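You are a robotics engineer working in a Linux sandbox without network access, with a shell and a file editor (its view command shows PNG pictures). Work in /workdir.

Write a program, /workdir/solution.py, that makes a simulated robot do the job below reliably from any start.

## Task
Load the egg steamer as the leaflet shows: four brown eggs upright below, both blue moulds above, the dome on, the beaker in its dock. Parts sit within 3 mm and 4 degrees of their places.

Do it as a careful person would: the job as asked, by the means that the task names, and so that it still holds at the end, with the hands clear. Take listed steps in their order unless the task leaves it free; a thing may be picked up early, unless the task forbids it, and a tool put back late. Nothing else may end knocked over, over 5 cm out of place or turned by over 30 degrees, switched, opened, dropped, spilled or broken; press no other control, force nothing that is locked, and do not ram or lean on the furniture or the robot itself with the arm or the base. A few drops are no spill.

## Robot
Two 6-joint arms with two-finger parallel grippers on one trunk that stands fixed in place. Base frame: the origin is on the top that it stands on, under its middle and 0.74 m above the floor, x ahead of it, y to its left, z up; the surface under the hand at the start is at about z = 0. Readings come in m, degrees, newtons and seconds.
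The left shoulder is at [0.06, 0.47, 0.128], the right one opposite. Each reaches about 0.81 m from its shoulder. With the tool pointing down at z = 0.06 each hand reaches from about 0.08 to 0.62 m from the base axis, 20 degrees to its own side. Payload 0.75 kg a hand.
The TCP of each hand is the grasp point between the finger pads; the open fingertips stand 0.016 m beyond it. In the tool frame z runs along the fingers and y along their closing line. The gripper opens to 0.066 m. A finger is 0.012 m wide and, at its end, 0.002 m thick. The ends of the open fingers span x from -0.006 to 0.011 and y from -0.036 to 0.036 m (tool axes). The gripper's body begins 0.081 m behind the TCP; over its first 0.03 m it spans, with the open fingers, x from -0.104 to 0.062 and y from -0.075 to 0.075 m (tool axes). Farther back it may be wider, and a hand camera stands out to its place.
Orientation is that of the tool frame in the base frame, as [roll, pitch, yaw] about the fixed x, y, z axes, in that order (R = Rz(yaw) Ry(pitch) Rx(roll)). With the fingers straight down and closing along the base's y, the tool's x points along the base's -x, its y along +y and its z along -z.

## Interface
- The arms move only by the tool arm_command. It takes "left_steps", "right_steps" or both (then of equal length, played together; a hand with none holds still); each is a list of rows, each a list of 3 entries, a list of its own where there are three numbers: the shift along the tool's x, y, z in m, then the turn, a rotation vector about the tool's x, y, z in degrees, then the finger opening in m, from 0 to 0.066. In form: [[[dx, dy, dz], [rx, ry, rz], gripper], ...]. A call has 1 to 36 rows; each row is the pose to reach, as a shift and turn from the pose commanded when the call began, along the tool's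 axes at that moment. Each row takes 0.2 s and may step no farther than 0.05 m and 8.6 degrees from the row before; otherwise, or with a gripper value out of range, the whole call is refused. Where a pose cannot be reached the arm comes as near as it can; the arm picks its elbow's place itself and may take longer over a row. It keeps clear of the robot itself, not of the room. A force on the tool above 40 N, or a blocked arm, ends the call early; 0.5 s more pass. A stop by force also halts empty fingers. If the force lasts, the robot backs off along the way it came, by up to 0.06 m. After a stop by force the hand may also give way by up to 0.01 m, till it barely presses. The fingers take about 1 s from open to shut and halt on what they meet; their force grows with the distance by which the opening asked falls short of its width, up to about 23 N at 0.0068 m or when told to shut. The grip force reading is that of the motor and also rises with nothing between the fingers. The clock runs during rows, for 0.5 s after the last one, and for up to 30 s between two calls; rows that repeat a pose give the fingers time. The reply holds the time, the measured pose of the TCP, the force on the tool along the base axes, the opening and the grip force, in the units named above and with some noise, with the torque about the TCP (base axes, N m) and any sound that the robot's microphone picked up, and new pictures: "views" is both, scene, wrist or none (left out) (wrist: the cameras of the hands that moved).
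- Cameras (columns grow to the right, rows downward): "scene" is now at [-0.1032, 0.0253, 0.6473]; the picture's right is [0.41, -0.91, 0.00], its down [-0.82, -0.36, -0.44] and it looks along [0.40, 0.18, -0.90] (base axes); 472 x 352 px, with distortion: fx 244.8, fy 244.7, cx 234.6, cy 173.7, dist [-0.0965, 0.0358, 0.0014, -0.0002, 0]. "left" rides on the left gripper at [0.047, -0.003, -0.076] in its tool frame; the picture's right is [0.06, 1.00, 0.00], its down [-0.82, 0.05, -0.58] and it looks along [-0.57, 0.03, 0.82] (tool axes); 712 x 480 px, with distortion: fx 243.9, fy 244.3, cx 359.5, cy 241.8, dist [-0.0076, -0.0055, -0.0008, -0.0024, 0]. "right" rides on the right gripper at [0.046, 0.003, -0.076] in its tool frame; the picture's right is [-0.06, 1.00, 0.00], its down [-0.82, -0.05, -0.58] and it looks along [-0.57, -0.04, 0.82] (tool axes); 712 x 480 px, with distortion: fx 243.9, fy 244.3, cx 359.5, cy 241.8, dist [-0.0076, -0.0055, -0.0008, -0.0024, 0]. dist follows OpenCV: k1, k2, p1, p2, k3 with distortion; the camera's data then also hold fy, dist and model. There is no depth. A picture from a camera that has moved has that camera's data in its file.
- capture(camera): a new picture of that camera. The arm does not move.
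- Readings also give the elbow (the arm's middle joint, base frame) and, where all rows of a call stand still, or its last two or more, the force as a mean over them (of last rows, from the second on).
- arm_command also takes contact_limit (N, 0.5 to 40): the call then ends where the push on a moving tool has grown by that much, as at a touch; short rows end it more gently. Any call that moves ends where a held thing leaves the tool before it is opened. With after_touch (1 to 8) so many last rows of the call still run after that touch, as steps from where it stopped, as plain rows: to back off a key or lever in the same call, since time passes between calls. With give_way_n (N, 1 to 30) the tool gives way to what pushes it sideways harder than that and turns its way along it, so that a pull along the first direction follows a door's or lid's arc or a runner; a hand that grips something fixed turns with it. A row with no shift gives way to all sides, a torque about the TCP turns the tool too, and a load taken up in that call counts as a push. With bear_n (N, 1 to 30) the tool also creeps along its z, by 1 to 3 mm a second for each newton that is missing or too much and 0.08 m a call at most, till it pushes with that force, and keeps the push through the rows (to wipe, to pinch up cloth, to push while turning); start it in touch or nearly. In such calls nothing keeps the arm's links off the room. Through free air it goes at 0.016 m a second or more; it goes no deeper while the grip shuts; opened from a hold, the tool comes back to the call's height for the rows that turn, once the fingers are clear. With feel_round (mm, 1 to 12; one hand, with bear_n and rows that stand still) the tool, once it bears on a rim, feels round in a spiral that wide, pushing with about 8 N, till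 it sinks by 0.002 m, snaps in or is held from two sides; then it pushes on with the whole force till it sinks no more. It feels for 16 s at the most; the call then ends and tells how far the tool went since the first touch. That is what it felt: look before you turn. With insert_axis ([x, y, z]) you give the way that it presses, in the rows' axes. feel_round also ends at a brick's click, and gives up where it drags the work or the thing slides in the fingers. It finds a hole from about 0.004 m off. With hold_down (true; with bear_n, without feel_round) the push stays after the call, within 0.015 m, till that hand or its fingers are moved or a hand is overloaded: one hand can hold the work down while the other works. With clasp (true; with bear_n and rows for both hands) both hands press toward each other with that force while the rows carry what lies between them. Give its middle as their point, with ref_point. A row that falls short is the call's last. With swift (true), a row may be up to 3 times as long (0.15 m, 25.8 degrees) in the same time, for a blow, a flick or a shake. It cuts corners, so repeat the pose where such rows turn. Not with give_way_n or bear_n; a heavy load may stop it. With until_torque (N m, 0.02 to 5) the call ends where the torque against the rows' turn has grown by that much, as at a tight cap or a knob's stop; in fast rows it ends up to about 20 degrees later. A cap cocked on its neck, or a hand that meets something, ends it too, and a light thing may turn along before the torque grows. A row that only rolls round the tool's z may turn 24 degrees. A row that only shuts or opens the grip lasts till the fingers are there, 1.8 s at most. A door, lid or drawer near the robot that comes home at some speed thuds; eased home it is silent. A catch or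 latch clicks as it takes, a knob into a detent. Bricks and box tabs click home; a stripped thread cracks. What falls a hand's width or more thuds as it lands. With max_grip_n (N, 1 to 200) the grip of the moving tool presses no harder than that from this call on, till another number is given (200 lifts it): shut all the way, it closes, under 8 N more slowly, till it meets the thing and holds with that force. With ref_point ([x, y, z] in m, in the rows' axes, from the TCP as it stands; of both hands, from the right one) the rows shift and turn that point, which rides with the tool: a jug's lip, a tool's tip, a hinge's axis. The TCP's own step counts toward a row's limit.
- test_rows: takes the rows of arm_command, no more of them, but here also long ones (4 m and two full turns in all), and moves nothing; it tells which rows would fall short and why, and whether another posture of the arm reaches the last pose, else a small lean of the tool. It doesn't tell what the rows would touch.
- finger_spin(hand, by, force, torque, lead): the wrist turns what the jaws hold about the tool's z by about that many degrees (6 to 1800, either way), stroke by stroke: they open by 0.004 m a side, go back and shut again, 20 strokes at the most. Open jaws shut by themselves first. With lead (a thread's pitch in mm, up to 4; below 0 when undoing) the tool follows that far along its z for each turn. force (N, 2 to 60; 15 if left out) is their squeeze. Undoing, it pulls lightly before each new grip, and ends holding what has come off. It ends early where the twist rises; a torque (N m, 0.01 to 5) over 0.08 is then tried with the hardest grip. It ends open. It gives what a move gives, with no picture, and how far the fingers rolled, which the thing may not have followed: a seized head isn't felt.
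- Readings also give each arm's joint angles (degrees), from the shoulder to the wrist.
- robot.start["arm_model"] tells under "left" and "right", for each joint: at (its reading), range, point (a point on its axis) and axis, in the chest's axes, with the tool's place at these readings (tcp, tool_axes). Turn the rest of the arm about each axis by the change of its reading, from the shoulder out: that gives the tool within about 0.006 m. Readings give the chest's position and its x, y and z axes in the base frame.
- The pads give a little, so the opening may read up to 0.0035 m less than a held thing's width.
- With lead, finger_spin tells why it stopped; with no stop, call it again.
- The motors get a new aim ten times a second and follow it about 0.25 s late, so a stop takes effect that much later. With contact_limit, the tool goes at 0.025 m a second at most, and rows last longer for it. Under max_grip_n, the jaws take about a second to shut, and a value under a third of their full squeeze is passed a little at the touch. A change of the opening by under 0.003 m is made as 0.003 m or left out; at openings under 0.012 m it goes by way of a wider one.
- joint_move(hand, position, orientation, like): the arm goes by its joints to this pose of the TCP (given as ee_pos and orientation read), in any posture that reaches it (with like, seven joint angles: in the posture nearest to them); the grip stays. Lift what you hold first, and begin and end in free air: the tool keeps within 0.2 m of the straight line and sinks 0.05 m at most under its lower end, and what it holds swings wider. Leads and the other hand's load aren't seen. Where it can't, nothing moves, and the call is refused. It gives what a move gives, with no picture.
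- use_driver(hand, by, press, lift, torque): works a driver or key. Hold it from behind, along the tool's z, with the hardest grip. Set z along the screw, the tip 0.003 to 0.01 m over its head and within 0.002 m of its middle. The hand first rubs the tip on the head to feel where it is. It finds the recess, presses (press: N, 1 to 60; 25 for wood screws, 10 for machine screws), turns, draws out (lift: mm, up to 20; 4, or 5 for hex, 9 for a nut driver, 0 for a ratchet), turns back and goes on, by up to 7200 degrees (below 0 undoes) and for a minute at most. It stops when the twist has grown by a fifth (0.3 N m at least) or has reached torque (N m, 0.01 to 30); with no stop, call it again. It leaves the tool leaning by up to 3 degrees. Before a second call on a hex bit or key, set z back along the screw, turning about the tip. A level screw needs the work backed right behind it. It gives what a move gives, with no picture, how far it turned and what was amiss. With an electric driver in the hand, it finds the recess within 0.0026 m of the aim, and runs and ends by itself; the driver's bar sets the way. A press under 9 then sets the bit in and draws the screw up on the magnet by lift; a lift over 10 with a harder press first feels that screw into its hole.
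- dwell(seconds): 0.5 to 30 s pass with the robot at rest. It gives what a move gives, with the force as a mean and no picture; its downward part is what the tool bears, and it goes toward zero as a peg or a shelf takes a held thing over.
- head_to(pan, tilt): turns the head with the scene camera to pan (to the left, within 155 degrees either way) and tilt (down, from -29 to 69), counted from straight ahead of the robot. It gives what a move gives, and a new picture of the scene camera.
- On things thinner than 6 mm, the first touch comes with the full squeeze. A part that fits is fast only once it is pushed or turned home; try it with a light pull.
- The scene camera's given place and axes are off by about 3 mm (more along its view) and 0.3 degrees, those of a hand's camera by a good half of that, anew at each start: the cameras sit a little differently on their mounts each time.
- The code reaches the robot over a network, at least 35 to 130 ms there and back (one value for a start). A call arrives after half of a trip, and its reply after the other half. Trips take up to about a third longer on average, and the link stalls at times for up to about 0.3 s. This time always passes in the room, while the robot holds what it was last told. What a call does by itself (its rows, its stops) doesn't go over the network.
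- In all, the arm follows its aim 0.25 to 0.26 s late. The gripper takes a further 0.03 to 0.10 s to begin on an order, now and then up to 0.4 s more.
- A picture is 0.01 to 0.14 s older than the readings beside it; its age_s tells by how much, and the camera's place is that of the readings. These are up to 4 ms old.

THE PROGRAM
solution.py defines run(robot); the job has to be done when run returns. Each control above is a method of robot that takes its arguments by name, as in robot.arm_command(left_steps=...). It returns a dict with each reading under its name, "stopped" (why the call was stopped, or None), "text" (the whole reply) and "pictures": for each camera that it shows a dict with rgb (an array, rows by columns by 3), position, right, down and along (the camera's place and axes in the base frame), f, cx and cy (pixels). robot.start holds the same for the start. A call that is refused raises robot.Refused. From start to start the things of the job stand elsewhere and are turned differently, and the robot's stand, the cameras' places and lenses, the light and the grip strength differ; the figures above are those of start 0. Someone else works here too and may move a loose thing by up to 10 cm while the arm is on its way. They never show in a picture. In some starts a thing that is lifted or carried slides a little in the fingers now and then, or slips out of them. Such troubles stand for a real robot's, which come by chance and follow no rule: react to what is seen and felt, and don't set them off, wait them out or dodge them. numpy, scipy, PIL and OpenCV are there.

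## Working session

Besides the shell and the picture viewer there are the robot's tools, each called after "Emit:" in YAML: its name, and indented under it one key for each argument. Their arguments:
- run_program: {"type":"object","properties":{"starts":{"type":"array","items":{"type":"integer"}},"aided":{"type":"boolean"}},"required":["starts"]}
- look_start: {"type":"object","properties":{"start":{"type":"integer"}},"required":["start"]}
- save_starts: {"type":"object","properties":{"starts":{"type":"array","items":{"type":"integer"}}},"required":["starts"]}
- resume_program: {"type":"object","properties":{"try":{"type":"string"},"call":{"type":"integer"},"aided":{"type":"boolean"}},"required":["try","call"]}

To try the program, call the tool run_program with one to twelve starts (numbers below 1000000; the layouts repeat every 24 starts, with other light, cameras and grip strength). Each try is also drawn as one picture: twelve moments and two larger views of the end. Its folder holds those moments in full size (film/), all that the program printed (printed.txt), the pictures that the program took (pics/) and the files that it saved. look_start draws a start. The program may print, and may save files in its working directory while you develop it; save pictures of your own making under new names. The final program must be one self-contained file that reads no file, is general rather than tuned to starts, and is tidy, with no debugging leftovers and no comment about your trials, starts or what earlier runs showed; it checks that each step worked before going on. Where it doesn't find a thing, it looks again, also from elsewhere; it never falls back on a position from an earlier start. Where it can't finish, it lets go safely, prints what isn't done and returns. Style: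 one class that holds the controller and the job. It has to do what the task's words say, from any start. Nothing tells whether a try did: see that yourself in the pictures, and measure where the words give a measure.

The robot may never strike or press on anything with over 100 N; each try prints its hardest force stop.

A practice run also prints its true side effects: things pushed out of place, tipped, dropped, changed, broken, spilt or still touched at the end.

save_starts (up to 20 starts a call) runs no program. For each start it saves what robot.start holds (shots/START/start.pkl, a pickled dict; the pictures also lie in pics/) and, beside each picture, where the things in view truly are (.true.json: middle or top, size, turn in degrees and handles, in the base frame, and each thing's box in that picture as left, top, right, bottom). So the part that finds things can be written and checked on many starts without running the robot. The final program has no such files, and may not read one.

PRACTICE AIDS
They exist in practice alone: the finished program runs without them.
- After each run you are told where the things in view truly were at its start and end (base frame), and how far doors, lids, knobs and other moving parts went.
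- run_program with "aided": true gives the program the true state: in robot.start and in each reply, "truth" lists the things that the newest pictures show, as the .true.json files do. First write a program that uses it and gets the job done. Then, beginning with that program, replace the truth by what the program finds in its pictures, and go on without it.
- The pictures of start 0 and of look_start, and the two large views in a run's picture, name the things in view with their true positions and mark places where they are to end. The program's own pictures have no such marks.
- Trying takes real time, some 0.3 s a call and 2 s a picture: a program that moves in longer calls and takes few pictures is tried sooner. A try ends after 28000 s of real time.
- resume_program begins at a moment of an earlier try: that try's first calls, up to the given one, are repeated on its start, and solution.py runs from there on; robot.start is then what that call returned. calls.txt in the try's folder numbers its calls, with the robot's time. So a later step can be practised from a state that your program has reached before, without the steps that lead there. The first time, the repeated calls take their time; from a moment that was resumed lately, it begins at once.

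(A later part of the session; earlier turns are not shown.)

```bash
cd /workdir; ls; ls runs | tail -15; wc -l dev/src/*; cat dev/src/p4_job.py
```

```text
dev
pics
runs
shots
solution.py
start0
tools
v
040_start83
040_start84
040_start85
041_start82
041_start84
041_start86
041_start87
041_start88
041_start89
041_start90
041_start91
041_start92
041_start93
041_start94
041_start95
   214 dev/src/p1_geometry.py
   261 dev/src/p2_shapes.py
   274 dev/src/p3_vision.py
   796 dev/src/p4_job.py
   464 dev/src/p5_job.py
  2009 total
# ---------------------------------------------------------------------------- the job's figures

# Errors of an arm: joint offsets, sag for each N m, the camera's mount; then their deviations.
OFFSET, SAG, MOUNT, ARM_ERRORS = slice(0, 6), slice(6, 12), slice(12, 18), 18
ARM_DOUBT = np.r_[np.array([1.2, 1.2, 1.2, 2, 2, 2, 0.01, 0.1, 0.15, 0.6, 0.6, 0.6]) * DEG,
                  np.full(3, 1.3 * MM), np.full(3, 0.2 * DEG)]
SCENE = slice(2 * ARM_ERRORS, 2 * ARM_ERRORS + 6)
SCENE_DOUBT = np.r_[3 * MM, 3 * MM, 5 * MM, np.full(3, 0.35 * DEG)]

# How far the joints' aims lead their readings: for each N m of weight, for friction, and for friction with each N m.
LAG = np.array([[0, 0.1, 0.1, 0.3, 0.3, 0.3],
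                [0.16, 0.28, 0.18, 0.17, 0.19, 0.13],
                [0, 0.04, 0.04, 0.04, 0.04, 0]]) * DEG
LAG_DOUBT = np.r_[np.zeros(6), 0.35 * LAG.ravel()]

ROW_SHIFT, GENTLE_SHIFT, ROW_TURN = 0.035, 0.022, 7 * DEG
WIDE_OPEN, LEAST_OPEN, FULL_GRIP = 0.066, 0.0122, 200
GOOD_MATCH, POOR_MATCH = 0.6, 0.4
LANDMARKS = ("base", "rack", "tier", "holder")
NOWHERE = frame((9, 9, 0))
ROUNDS = 18
RELAY_EFFORT, LYING_EFFORT, NARROW_EFFORT, REGRASP_EFFORT, DROP_EFFORT = 4.5, 12.0, 2.0, 1.8, 0.05 / MM
# A thing that leans more than this has toppled. It may also be taken at these angles to its axis.
TOPPLED, TOPPLED_PITCHES = 30 * DEG, np.outer((1, -1), np.arange(40, 101, 10)).ravel() * DEG
EGG_ROLLS = np.array([90, 15, -15, 75, -75, 30, -30, 60, -60, 45, -45]) * DEG
TOUCH, TOUCH_FORCE = 2.2 * MM, 3.0
WALL_GAP, SAFE_FALL = 0.018, 0.048
SLIDE, DIP, DIP_TILT = 3.5 * MM, 4 * MM, 5 * DEG
ASIDE = np.array([(0, 0), (0, 0), (1, 1), (-1, -1), (1, -1), (-1, 1)]) * 1.2 * MM

# What is looked for, in this order: how many there are, and the least score that counts as a find.
SOUGHT = {"leaflet": (1, 0.25), "base": (1, 0.33), "holder": (1, 0.25), "rack": (1, 0.27), "dome": (1, 0.42),
          "tier": (1, 0.3), "pan": (1, 0.36), "egg": (4, 0.33), "mould": (2, 0.35), "beaker": (1, 0.2)}
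# Where a hand looks from: how far ahead, and how far aside as a share of the way to its shoulder.
LOOKOUTS = (0.3, 0.6), (0.17, 0.35), (0.15, 1.1), (0.42, 0.9)


def on_table(pose):
    return bool(pose[Z, 3] < 5 * MM)


def is_delicate(thing):
    """Whether there is a thing, and one that may topple or break in a fall."""
    return bool(thing and thing.model.toppled)


def among(thing, things):
    return any(thing is other for other in things)


def middle_of(thing):
    return (thing.pose @ thing.model.middle)[:3, 3]


def about_middle(thing, pose, covariance):
    """The doubt of a thing at this pose, from one given along the base's axes at its middle."""
    return seen_from(inverse(frame((pose @ thing.model.middle)[:3, 3])) @ pose, covariance)


def in_grip(thing, pose, deviations):
    """The doubt of a held thing at this pose, from deviations along and about the tool's axes at the pads."""
    pads = frame((0, 0, GRIPS[thing.kind].depth))
    return seen_from(inverse(pads) @ pose, np.diag((np.repeat([MM, DEG], 3) * deviations) ** 2))


def slanted(thing, angle):
    """A held thing's pose, swung about its middle toward the line of the fingers."""
    pivot, axis = frame(middle_of(thing)), unit(np.cross(thing.pose[:3, Z], (0, 0, -1)))
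    return pivot @ pose_of(np.r_[0, 0, 0, angle * axis]) @ inverse(pivot) @ thing.pose


def goal_at(pose, seat=None, drop=0.0, slant=0.0):
    """Where a part is let go. Each new grasp takes about 50 degrees off a slant."""
    effort = DROP_EFFORT * drop + slant + REGRASP_EFFORT * np.ceil(slant / (50 * DEG))
    return Record(pose=raised(pose, drop), seat=seat, drop=drop, slant=slant, effort=effort)


def lying_at(thing, spot):
    """The goal at which a thing lies on its side at this spot."""
    lying, middle = thing.model.toppled[0], thing.model.middle
    return Record(pose=raised(spot, (lying @ middle - middle)[Z, 3]), slant=lean(lying), effort=0.0)


def release_of(thing, goal):
    """The opening that the fingers need room for at a goal."""
    return GRIPS[thing.kind].opening if goal.slant else GRIPS[thing.kind].release


def easiest(ways):
    return min(ways, key=lambda way: way.effort)


def grip(height, depth, width, slack, force, pitches, tilt=1.5, press=2.5, sway=2.0, tipping=0.0):
    """How a part is held: at what height, how far beyond the TCP, its width there, the slack of the open fingers,
    the squeeze (N) and the hand's pitches; how far it may lean in its seat, how far it is pressed beyond it,
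    how far it tends to sway in the fingers, and what share of their push tips it on the table."""
    opening, narrow = np.clip((width + slack / np.array([1, 2.2])) * MM, LEAST_OPEN, WIDE_OPEN).tolist()
    return Record(point=np.array([0, 0, height * MM]), depth=depth * MM, width=width * MM, force=force,
                  opening=opening, narrow=narrow, release=(width + slack / 3) * MM, pitches=np.array(pitches) * DEG,
                  press=press * MM, sway=sway, tipping=tipping,
                  limits=np.array([3.2 * MM, 2.8 * MM, tilt * DEG, 3.5 * DEG]))


GRIPS = {
    "pan": grip(15, 11.5, 2.7, 10, FULL_GRIP, (0,), tilt=2.5),
    "rack": grip(43, 5, 16, 20, FULL_GRIP, (0, 10, 20, 30, -10, -20)),
    "egg": grip(30, 9, 43, 19, 13, (0, 12, 24, 36, -12, -24), tilt=3.3, press=1, sway=0.5, tipping=0.7),
    "tier": grip(78, 4, 13, 20, FULL_GRIP, (0, 10, 20, 30, 40, -10)),
    "mould": grip(27, 6, 48, 17, 6, (0, 12, 24, 36, -12, -24), tilt=2.8),
    "dome": grip(59, 7, 28, 20, FULL_GRIP, (0, 10, 20, 30, -10, -20)),
    "beaker": grip(54, 9, 35.5, 20, 8, (0, 10, 20, 30, 40, 50, -10, -20, -30, -40), tilt=4),
}


def step(kind, host, places, height, entry, drops=(0,), slants=()):
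    """A part goes to one of these places on its host, which guides it from the entry's height on.

    Where the hand has no room to follow it all the way down, it slides the last bit, one of the drops, by itself.
    A part that has toppled may first be rested there at one of the slants, and then be taken anew.
    """
    return Record(kind=kind, host=host, seats=frame([(x * MM, y * MM, height * MM) for x, y in places]),
                  entry=entry * MM, drops=np.array(drops) * MM, slants=np.array(slants) * DEG)


STEPS = [step("pan", "base", [(0, 0)], 28.3, 22, drops=[15]), step("rack", "base", [(0, 0)], 50.4, 10),
         step("egg", "rack", RACK_HOLES, -12.3, 8, slants=[30, 45, 60, 75]), step("tier", "base", [(0, 0)], 54.4, 7),
         step("mould", "tier", TIER_RINGS, 55.8, 5, slants=[30]), step("dome", "tier", [(0, 0)], 55.8, 7),
         step("beaker", "base", [DOCK], 8, 20, drops=[0, 6, 12])]


# ---------------------------------------------------------------------------- controller and job

class SteamerLoader:
    """A step that goes wrong raises RuntimeError; the job then looks round and tries it afresh."""

    def __init__(self, robot):
        self.robot = robot
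        self.errors = np.zeros(SCENE.stop)
        self.doubt = np.diag(np.r_[ARM_DOUBT, ARM_DOUBT, SCENE_DOUBT] ** 2)
        self.things = []
        self.overview, self.broken = None, False
        self.tries, self.random = 0, np.random.default_rng(0)
        self.arms = [self.new_arm(name, index) for index, name in enumerate(("left", "right"))]
        self.note(robot.start)
        for arm in self.arms:
            self.forget_aim(arm)
            arm.mount = inverse(arm.read_pose) @ camera_as_read(robot.start["pictures"][arm.name])
        for kind, (count, _) in SOUGHT.items():
            for _ in range(count):
                self.add_thing(kind)
        self.base = next(thing for thing in self.things if thing.kind == "base")
        self.table_edge = self.arms[0].links.shoulder[Y] + TURRET[0, 2]

    def new_arm(self, name, index):
        links = links_of(self.robot.start["arm_model"][name], np.array(self.robot.start["chest position"]))
        return Record(name=name, links=links, slot=slice(index * ARM_ERRORS, (index + 1) * ARM_ERRORS), joints=None,
                      held=None, calibrated=False, opening=WIDE_OPEN, squeeze=FULL_GRIP,
                      lag=LAG, lag_doubt=np.diag(LAG_DOUBT ** 2),
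                      rest=frame(links.shoulder * [0, 1, 0] + (0.25, 0, 0.27)) @ pointing(0))

    # ------------------------------------------------------------------------ what is known

    def note(self, reply):
        """Take in the readings of a reply. The farther a joint turns, the less its old offset holds."""
        for arm in self.arms:
            if arm.name + "_ee_pos" in reply:
                rotation = Rotation.from_euler("xyz", reply[arm.name + "_orientation"], degrees=True).as_matrix()
                arm.read_pose = frame(reply[arm.name + "_ee_pos"], rotation)
                arm.gap, arm.force = reply[arm.name + "_finger_gap"], reply[arm.name + "_force"]
                joints = joints_for(arm.links, arm.read_pose)
                if arm.joints is not None:
                    index = np.arange(6) + arm.slot.start
                    self.doubt[index, index] += (0.1 * DEG) ** 2 * abs(joints - arm.joints)
                arm.joints = joints
            if is_delicate(arm.held) and "crash" in str(reply.get("heard")):
                self.broken = True

    def load(self, arm):
        return arm.held.model.mass if arm.held else 0.0

    def tool_pose(self, arm, joints=None, errors=None):
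        """Where the tool truly is at these readings."""
        joints = arm.joints if joints is None else joints
        errors = (self.errors if errors is None else errors)[..., arm.slot]
        torques = weight_torques(arm.links, joints, self.load(arm))
        return chain(arm.links, joints + errors[..., OFFSET] + errors[..., SAG] * torques).tool

    def readings_for(self, arm, poses):
        """The joint readings at which the tool truly has these poses."""
        aims = poses
        for _ in range(3):
            aims = aims @ inverse(self.tool_pose(arm, joints_for(arm.links, aims))) @ poses
        return joints_for(arm.links, aims)

    def camera_pose(self, view, errors=None):
        errors = self.errors if errors is None else errors
        if view.arm is None:
            return view.as_read @ pose_of(errors[..., SCENE])
        mount = view.arm.mount @ pose_of(errors[..., view.arm.slot][..., MOUNT])
        return self.tool_pose(view.arm, view.joints, errors) @ mount

    def place_of(self, thing, errors=None):
        return self.tool_pose(thing.holder, errors=errors) @ thing.pose if thing.holder else thing.pose

    def of_kind(self, kind):
        return [thing for thing in self.things if thing.kind == kind and not thing.lost]

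    def add_thing(self, kind):
        slot = slice(len(self.doubt), len(self.doubt) + 6)
        self.doubt = np.pad(self.doubt, (0, 6))
        self.things.append(Record(kind=kind, model=SHAPES[kind], slot=slot, pose=NOWHERE, holder=None, seat=None,
                                  lost=True, fresh=True, votes=0, doubtful=False, sought=False, misfits=0, misses=[]))

    def riders(self, thing):
        """The parts that go along when this thing is moved."""
        return [other for other in self.things if thing is self.base and other.seat is not None]

    def lose(self, thing):
        """A seated part counts as lost together with the base, and is found again with it."""
        thing = thing if thing.seat is None else self.base
        for other in [thing] + self.riders(thing):
            other.lost, other.sought = True, False

    def assume(self, thing, pose, doubt):
        """Forget what was known of a thing's pose and begin again from this one."""
        thing.pose, thing.lost = pose, False
        self.doubt[thing.slot] = self.doubt[:, thing.slot] = 0
        self.doubt[thing.slot, thing.slot] = doubt

    def find_at(self, thing, pose):
        """Begin with a rough pose of a thing, which a close look has yet to confirm."""
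        thing.pose, thing.fresh, thing.votes = pose, True, 0
        self.assume(thing, pose, self.slack_of(thing) / 2)
        for rider in self.riders(thing):
            self.assume(rider, pose @ rider.on_base, spread(5, 6, 1, 0.5))

    # ------------------------------------------------------------------------ looking

    def look(self, arm=None):
        """A new view from a hand's camera or the scene camera, with the robot's own bodies masked."""
        name = arm.name if arm else "scene"
        picture = self.robot.capture(camera=name)["pictures"][name]
        view = view_of(picture)
        view.arm, view.as_read = arm, camera_as_read(picture)
        if arm:
            view.joints = arm.joints = joints_for(arm.links, view.as_read @ inverse(arm.mount))
        into_camera = inverse(self.camera_pose(view))
        for other in self.arms:
            bodies = [moved(self.tool_pose(other), points) for points in hand_bodies(other.gap)]
            if other is arm:
                bodies = bodies[:2]
            else:
                limbs = chain(other.links, other.joints)
                cube = grid((-0.03, 0.03), (-0.03, 0.03), (-0.03, 0.03))
                bodies += [np.vstack([limbs.elbow + cube, end + cube]) for end in (limbs.wrist, other.links.shoulder)]
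            mask_bodies(view, [moved(into_camera, points) for points in bodies], 7 if arm else 2)
        return view

    def blockers(self, thing, pose, eye):
        """The other things that may stand between an eye and a thing at this pose."""
        found = []
        for other in self.things:
            if other is not thing and not other.lost:
                place = self.place_of(other)
                sight, offset = eye - pose[:3, 3], place[:3, 3] - pose[:3, 3]
                aside = length(offset - np.clip(offset @ sight / (sight @ sight), 0, 1) * sight)
                if aside < thing.model.radius + other.model.radius + other.model.height:
                    found.append((inverse(place) @ pose, other.model.blocks))
        return found + [(inverse(rider.pose) @ thing.pose, rider.model.blocks)
                        for rider in self.riders(thing) if rider.lost]

    def relation(self, view, thing):
        """A thing's pose in the camera's frame, and how it changes with all that the filter keeps."""
        errors = self.errors + NUDGE * np.vstack([np.zeros(len(self.errors)), np.eye(len(self.errors))])
        poses = inverse(self.camera_pose(view, errors)) @ self.place_of(thing, errors)
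        slopes = np.zeros((6, len(self.doubt)))
        slopes[:, :len(self.errors)] = twist_of(inverse(poses[0]) @ poses[1:]).T / NUDGE
        slopes[:, thing.slot] = np.eye(6)
        return poses[0], slopes
< truncated lines 311-589 >
...  points, extra = np.vstack([points, skin]), np.r_[extra, np.zeros(len(skin))]
        limbs = chain(arm.links, joints_for(arm.links, poses))
        forearm = limbs.wrist[:, None] + np.linspace(0, 1, 9)[:, None] * (limbs.elbow - limbs.wrist)[:, None]
        crook = limbs.crook[:, None] + np.array([[-0.03], [0.03]]) * limbs.axes[1][:, None]
        points = np.concatenate([moved(poses, points), forearm, crook], 1)
        extra = np.r_[extra, np.full(9, 0.04), 0.025, 0.025]
        obstacles = [(np.eye(4), MAST)] + [(frame(other.links.shoulder * [1, 1, 0]), TURRET) for other in self.arms]
        obstacles += [(thing.pose, thing.model.blocks) for thing in self.things
                      if not thing.lost and not thing.holder and not among(thing, apart)]
        room = np.minimum(np.minimum(points[..., Z], self.table_edge + WALL_GAP - points[..., Y]), 0.03 + extra)
        for pose, blocks in obstacles:
            local = moved(inverse(pose), points)
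            low = np.c_[blocks[:, :2] - blocks[:, 2:4], blocks[:, 5]].min(0)
            high = np.c_[blocks[:, :2] + blocks[:, 2:4], blocks[:, 6]].max(0)
            near = length(local - np.clip(local, low, high)) < room
            room[near] = np.minimum(room[near], distance_from(blocks, local[near]))
        return (room - extra).min(-1)

    def whim(self, count=None):
        """Chance costs that grow with the failed tries, so that a choice that failed isn't made over and over."""
        return 0.3 * max(self.tries - 1, 0) * self.random.random(count)

    def effort(self, arm, poses, gap, apart=(), rise=0.03):
        """How awkward it is to come down to each of these tool poses and work there; infinite if it can't be done."""
        flat = poses.reshape(-1, 4, 4)
        efforts = np.full(len(flat), np.inf)
        able = self.reachable(arm, flat) & self.reachable(arm, raised(flat, rise)) & (flat[:, Z, Z] < -0.45)
        if able.any():
            tools = flat[able]
            room = np.minimum(*(self.clearance(arm, raised(tools, height), gap, apart) for height in (0, rise)))
            joints = joints_for(arm.links, tools)
            span = length(chain(arm.links, joints).wrist - arm.links.shoulder)
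            efforts[able] = (np.where(room > 1.5 * MM, 2 * np.maximum(1 - room / 0.012, 0) ** 2, np.inf)
                             + np.maximum(span - 0.54, 0) / 0.04 + np.maximum(30 * DEG - joints[:, 4], 0) / (15 * DEG)
                             + 0.15 * joints[:, 5] ** 2 + 0.5 * joints[:, 3] ** 2 + 1.25 * (np.pi - lean(tools)) ** 2
                             + self.whim(len(joints)))
        return efforts.reshape(poses.shape[:-2])

    def fall_risk(self, arm, poses):
        """What it would cost if a delicate part slipped from the fingers at each of these tool poses."""
        if not is_delicate(arm.held):
            return np.zeros(len(poses))
        spots = (poses @ arm.held.pose @ arm.held.model.middle)[:, :3, 3]
        floor = np.zeros(len(spots))
        for thing in self.things:
            if not thing.lost and not thing.holder:
                under = block_distances(thing.model.blocks, moved(inverse(thing.pose), spots)[:, None]) < 0
                floor = np.maximum(floor, (under * (thing.pose[Z, 3] + thing.model.blocks[:, 6])).max(-1))
        return np.clip((spots[:, Z] - arm.held.model.height / 2 - floor - SAFE_FALL) / 0.02, 0, 1)

    def paths(self, arm, start, goal):
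        """Ways from one tool pose to another: up, across and down, the lowest and most direct first."""
        swing = heading(goal @ inverse(start))
        extras, bulges = (0, 0.02, 0.04, 0.07, 0.11, 0.16), (0, 0.04, -0.04, 0.09, -0.09, 0.16, -0.16)
        options = itertools.product(extras, bulges, (True, False))
        for extra, bulge, level in sorted(options, key=lambda option: option[0] + 0.7 * abs(option[1])):
            heights = extra + (np.full(2, max(start[Z, 3], goal[Z, 3])) if level else np.r_[start[Z, 3], goal[Z, 3]])
            up, down = (upward(end, height - end[Z, 3]) for end, height in zip((start, goal), heights))
            for turn in (swing, swing - np.sign(swing) * 2 * np.pi)[:1 + (abs(swing) > 45 * DEG)]:
                yield self.feasible(arm, np.concatenate([up, arc(up[-1], down[-1], turn, (bulge, bulge)), down[::-1]]))

    def low_paths(self, arm, start, goal, spare):
        """Ways for a delicate part that rise only where they have no room to spare, the least risky first."""
        turn = heading(goal @ inverse(start))
        roll = np.diff(joints_for(arm.links, arc(start, goal, turn, (0, 0)))[:, 5])
        turn -= np.sign(turn) * 2 * np.pi * (abs(roll).max() > np.pi)
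        run, ways = length((goal - start)[:2, 3]), []
        shares = (0, 0.3, -0.3, 0.65, -0.65) if run > 0.08 else (0,)
        for bulges in grid(shares, shares) * min(run, 0.3):
            across = self.feasible(arm, arc(start, goal, turn, bulges))
            across[:, Z, 3] = min(start[Z, 3], goal[Z, 3]) + 0.01 * (run > 0.08)
            across[[0, -1], Z, 3] = start[Z, 3], goal[Z, 3]
            tight = np.ones(len(across), bool)
            while tight.any() and across[:, Z, 3].max() < max(start[Z, 3], goal[Z, 3]) + 0.06:
                tight[tight] = spare(across[tight])[1] < MM
                across[tight, Z, 3] += 0.008
            if not tight.any():
                apart = length(across[:, None, :2, 3] - across[:, :2, 3])
                across[:, Z, 3] = (across[:, Z, 3] - 1.5 * apart).max(1)
                up, down = (upward(end, top - end[Z, 3]) for end, top in zip((start, goal), across[[0, -1], Z, 3]))
                path = self.feasible(arm, np.concatenate([up, across, down[::-1]]))
                ways.append((length(np.diff(path[:, :3, 3], axis=0)) @ (1 + 8 * self.fall_risk(arm, path[1:])), path))
        return [path for _, path in sorted(ways, key=lambda way: way[0])]

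    def detours(self, arm, start, goal):
        """Ways that run straight in the joints' angles, through a posture picked by chance."""
        for scatter in np.linspace(0, 25 * DEG, 150):
            up, down = (self.feasible(arm, upward(end, self.random.uniform(0, 0.08))) for end in (start, goal))
            first, last = joints_for(arm.links, np.stack([up[-1], down[-1]]))
            via = self.random.normal(first + self.random.random(6) * (last - first), scatter)
            legs = [np.linspace(here, there, 2 + int(length(there - here) / (3 * DEG)))
                    for here, there in ((first, via), (via, last))]
            yield np.concatenate([up, chain(arm.links, np.vstack(legs)).tool, down[::-1]])

    def route(self, arm, goal):
        """A path to the goal with room all the way, or else the best one that is nowhere tighter than at its ends."""
        start = self.tool_pose(arm)
        gap = max(arm.gap, arm.opening)
        ends = self.clearance(arm, np.stack([start, goal]), gap, cargo=True)

        def spare(poses):
            """The room at these poses, and how much more that is than is wanted there."""
            room = self.clearance(arm, poses, gap, cargo=True)
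            from_ends = length(poses[:, None, :3, 3] - [start[:3, 3], goal[:3, 3]])
            return room, room - np.minimum((ends - 2 * MM + 0.25 * np.maximum(from_ends - 0.02, 0)).min(1), 0.02)

        def roomiest(paths):
            best = -0.02, None
            for path in paths:
                for stride in (6, 1):
                    room, surplus = np.min(spare(path[::stride]), 1)
                    if surplus <= best[0] or room < min(ends.min() - 3 * MM, 5 * MM):
                        break
                else:
                    best = surplus, path
                    if surplus > 0:
                        break
            return best[1]

        all_known = not any(thing.lost and thing.kind != "leaflet" for thing in self.things)
        low = self.low_paths(arm, start, goal, spare) if is_delicate(arm.held) and all_known else []
        for paths in (itertools.chain(low, self.paths(arm, start, goal)), self.detours(arm, start, goal)):
            found = roomiest(path for path in paths if within_limits(arm.links, path))
            if found is not None:
                return found
        raise RuntimeError(f"no clear way for the {arm.name} hand")

    # ------------------------------------------------------------------------ moving

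    def lag_terms(self, arm, joints, side):
        """What the joints' lag grows with. Side is the way that each joint last turned, or 0."""
        torques = weight_torques(arm.links, joints, self.load(arm))
        return np.stack([-torques, side, side * abs(torques)])

    def forget_aim(self, arm):
        """The commanded pose isn't read, so it is guessed at the start and after a stop."""
        arm.aim = chain(arm.links, arm.joints + (arm.lag * self.lag_terms(arm, arm.joints, np.zeros(6))).sum(0)).tool
        arm.lag_doubt[:6, :6] += seen_from(inverse(arm.aim), spread(4, 0.7))

    def learn_lag(self, arm, side):
        """Correct the commanded pose and the lag by how far the joints that turned ended behind their aims."""
        aims = joints_for(arm.links, NUDGES @ arm.aim)
        response = (aims[1:] - aims[0]).T / NUDGE
        terms = self.lag_terms(arm, arm.joints, side)
        scatter = seen_from(inverse(arm.aim), spread(0.6, 0.15))
        arm.lag_doubt[:6, :6] += 0.05 * scatter
        slopes = np.hstack([-response, *map(np.diag, terms)])
        noise = response @ scatter @ response.T + np.diag(np.where(side, 0.08 * DEG, 0.6 * DEG) ** 2)
        surprise = aims[0] - arm.joints - (arm.lag * terms).sum(0)
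        if abs(surprise).max() > 10 * DEG:
            self.forget_aim(arm)
            raise RuntimeError(f"the {arm.name} arm fell short of its aim")
        strain = surprise @ np.linalg.solve(slopes @ arm.lag_doubt @ slopes.T + noise, surprise)
        arm.lag_doubt[:6, :6] += 0.5 * max(strain - 15, 0) * scatter
        gain = np.linalg.solve(slopes @ arm.lag_doubt @ slopes.T + noise, slopes @ arm.lag_doubt).T
        change = gain @ surprise
        arm.aim, arm.lag = pose_of(change[:6]) @ arm.aim, arm.lag + change[6:].reshape(LAG.shape)
        arm.lag_doubt -= gain @ slopes @ arm.lag_doubt
        arm.lag_doubt[:6, :6] += 0.3 * np.outer(change[:6], change[:6])

    def command(self, arm, aims):
        """Send these commanded tool poses as rows, in calls that each turn the tool by less than half a turn."""
        while aims:
            twists = twist_of(inverse(arm.aim) @ aims[:36])
            rows = [[twist[:3].tolist(), (twist[3:] / DEG).tolist(), arm.opening]
                    for twist in itertools.takewhile(lambda twist: length(twist[3:]) < 170 * DEG, twists)]
            reply = self.robot.arm_command(**{arm.name + "_steps": rows}, views="none", max_grip_n=arm.squeeze)
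            self.note(reply)
            arm.aim, aims = aims[len(rows) - 1], aims[len(rows):]
            if reply["stopped"]:
                self.forget_aim(arm)
                raise RuntimeError(f"the {arm.name} arm was stopped: {reply['stopped']}")

    def follow(self, arm, path, pace=ROW_SHIFT, free=True):
        """Lead the tool along true poses, aiming ahead of the joints by their lag. In free air, learn that lag."""
        if not within_limits(arm.links, np.array([self.tool_pose(arm), *path])):
            raise RuntimeError(f"a joint of the {arm.name} arm would run into its limit")
        joints = np.vstack([arm.joints, self.readings_for(arm, np.array(path))])
        tools = chain(arm.links, joints).tool
        steps = twist_of(inverse(tools[:-1]) @ tools[1:])
        run = np.r_[0, np.cumsum(np.maximum(length(steps[:, :3]) / pace, length(steps[:, 3:]) / ROW_TURN) + 1e-6)]
        shares = np.linspace(0, 1, 2 + int(1.4 * run[-1]))[1:]
        shares -= 0.4 * np.sin(2 * np.pi * shares) / (2 * np.pi)
        aims, reached, turned, side = [arm.aim], arm.joints, arm.joints, np.zeros(6)
        for here in np.stack([np.interp(shares * run[-1], run, column) for column in joints.T], -1):
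            turning = abs(here - reached) > 0.06 * DEG
            turned = np.where(turning & (side * (here - reached) < 0), reached, turned)
            side, reached = np.where(turning, np.sign(here - reached), side), np.where(turning, here, reached)
            aim = chain(arm.links, here + (arm.lag * self.lag_terms(arm, here, side)).sum(0)).tool
            twist = twist_of(inverse(aims[-1]) @ aim)
            count = 1 + int(max(length(twist[:3]) / 0.048, length(twist[3:]) / (8.3 * DEG)))
            aims += list(aims[-1] @ pose_of(np.arange(1, count + 1)[:, None] / count * twist))
        self.command(arm, aims[1:] + aims[-1:])
        if free:
            self.learn_lag(arm, side * (side * (arm.joints - turned) > (1.2 if pace >= GENTLE_SHIFT else 0.2) * DEG))

    def travel(self, arm, goal):
        self.follow(arm, self.route(arm, goal), GENTLE_SHIFT if is_delicate(arm.held) else ROW_SHIFT)

    def glide(self, arm, goal, pace=0.012, free=True):
        """Go straight to a pose near by."""
        start = self.tool_pose(arm)
        twist = twist_of(inverse(start) @ goal)
        if length(twist[:3]) > 0.07 or length(twist[3:]) > 25 * DEG:
            raise RuntimeError(f"the {arm.name} hand is too far from its goal")
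        shares = np.linspace(0, 1, 2 + int(length(twist[:3]) / 0.01))[1:, None]
        self.follow(arm, start @ pose_of(shares * twist), pace, free)

    def settle(self, arm, goal, tolerance, point=np.eye(4)):
        """Go to a pose near by, and correct till a point that rides with the tool is within the tolerance sideways."""
        for _ in range(3):
            self.glide(arm, goal)
            miss = twist_of(inverse(goal @ point) @ self.tool_pose(arm) @ point)
            shift = (goal @ point)[:3, :3] @ miss[:3]
            if length(shift[:2]) < tolerance and abs(shift[Z]) < 2 * tolerance and length(miss[3:]) < tolerance / 0.07:
                return

    def touch_down(self, arm, goal):
        """Lower the tool to the goal in short stages, but stop at a touch. Tells how far above the goal it ended."""
        while True:
            left = max(self.tool_pose(arm)[Z, 3] - goal[Z, 3] - 5.5 * MM, 0.0)
            left *= left > 1.5 * MM
            self.glide(arm, raised(goal, left), 0.004, free=False)
            short = self.tool_pose(arm)[Z, 3] - goal[Z, 3]
            if not left or short - left > TOUCH * (1 if arm.force[Z] > TOUCH_FORCE else 2.3):
                return short

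    def rise(self, arm, height):
        """Go straight up, as far as the arm reaches."""
        self.follow(arm, self.feasible(arm, upward(self.tool_pose(arm), height)), 0.015)

    def set_fingers(self, arm, opening, squeeze=FULL_GRIP):
        arm.opening, arm.squeeze = float(min(opening, WIDE_OPEN)), squeeze
        self.command(arm, [arm.aim] * 3)

    def park(self, arm):
        if length(self.tool_pose(arm)[:3, 3] - arm.rest[:3, 3]) > 0.05:
            self.travel(arm, arm.rest)
```

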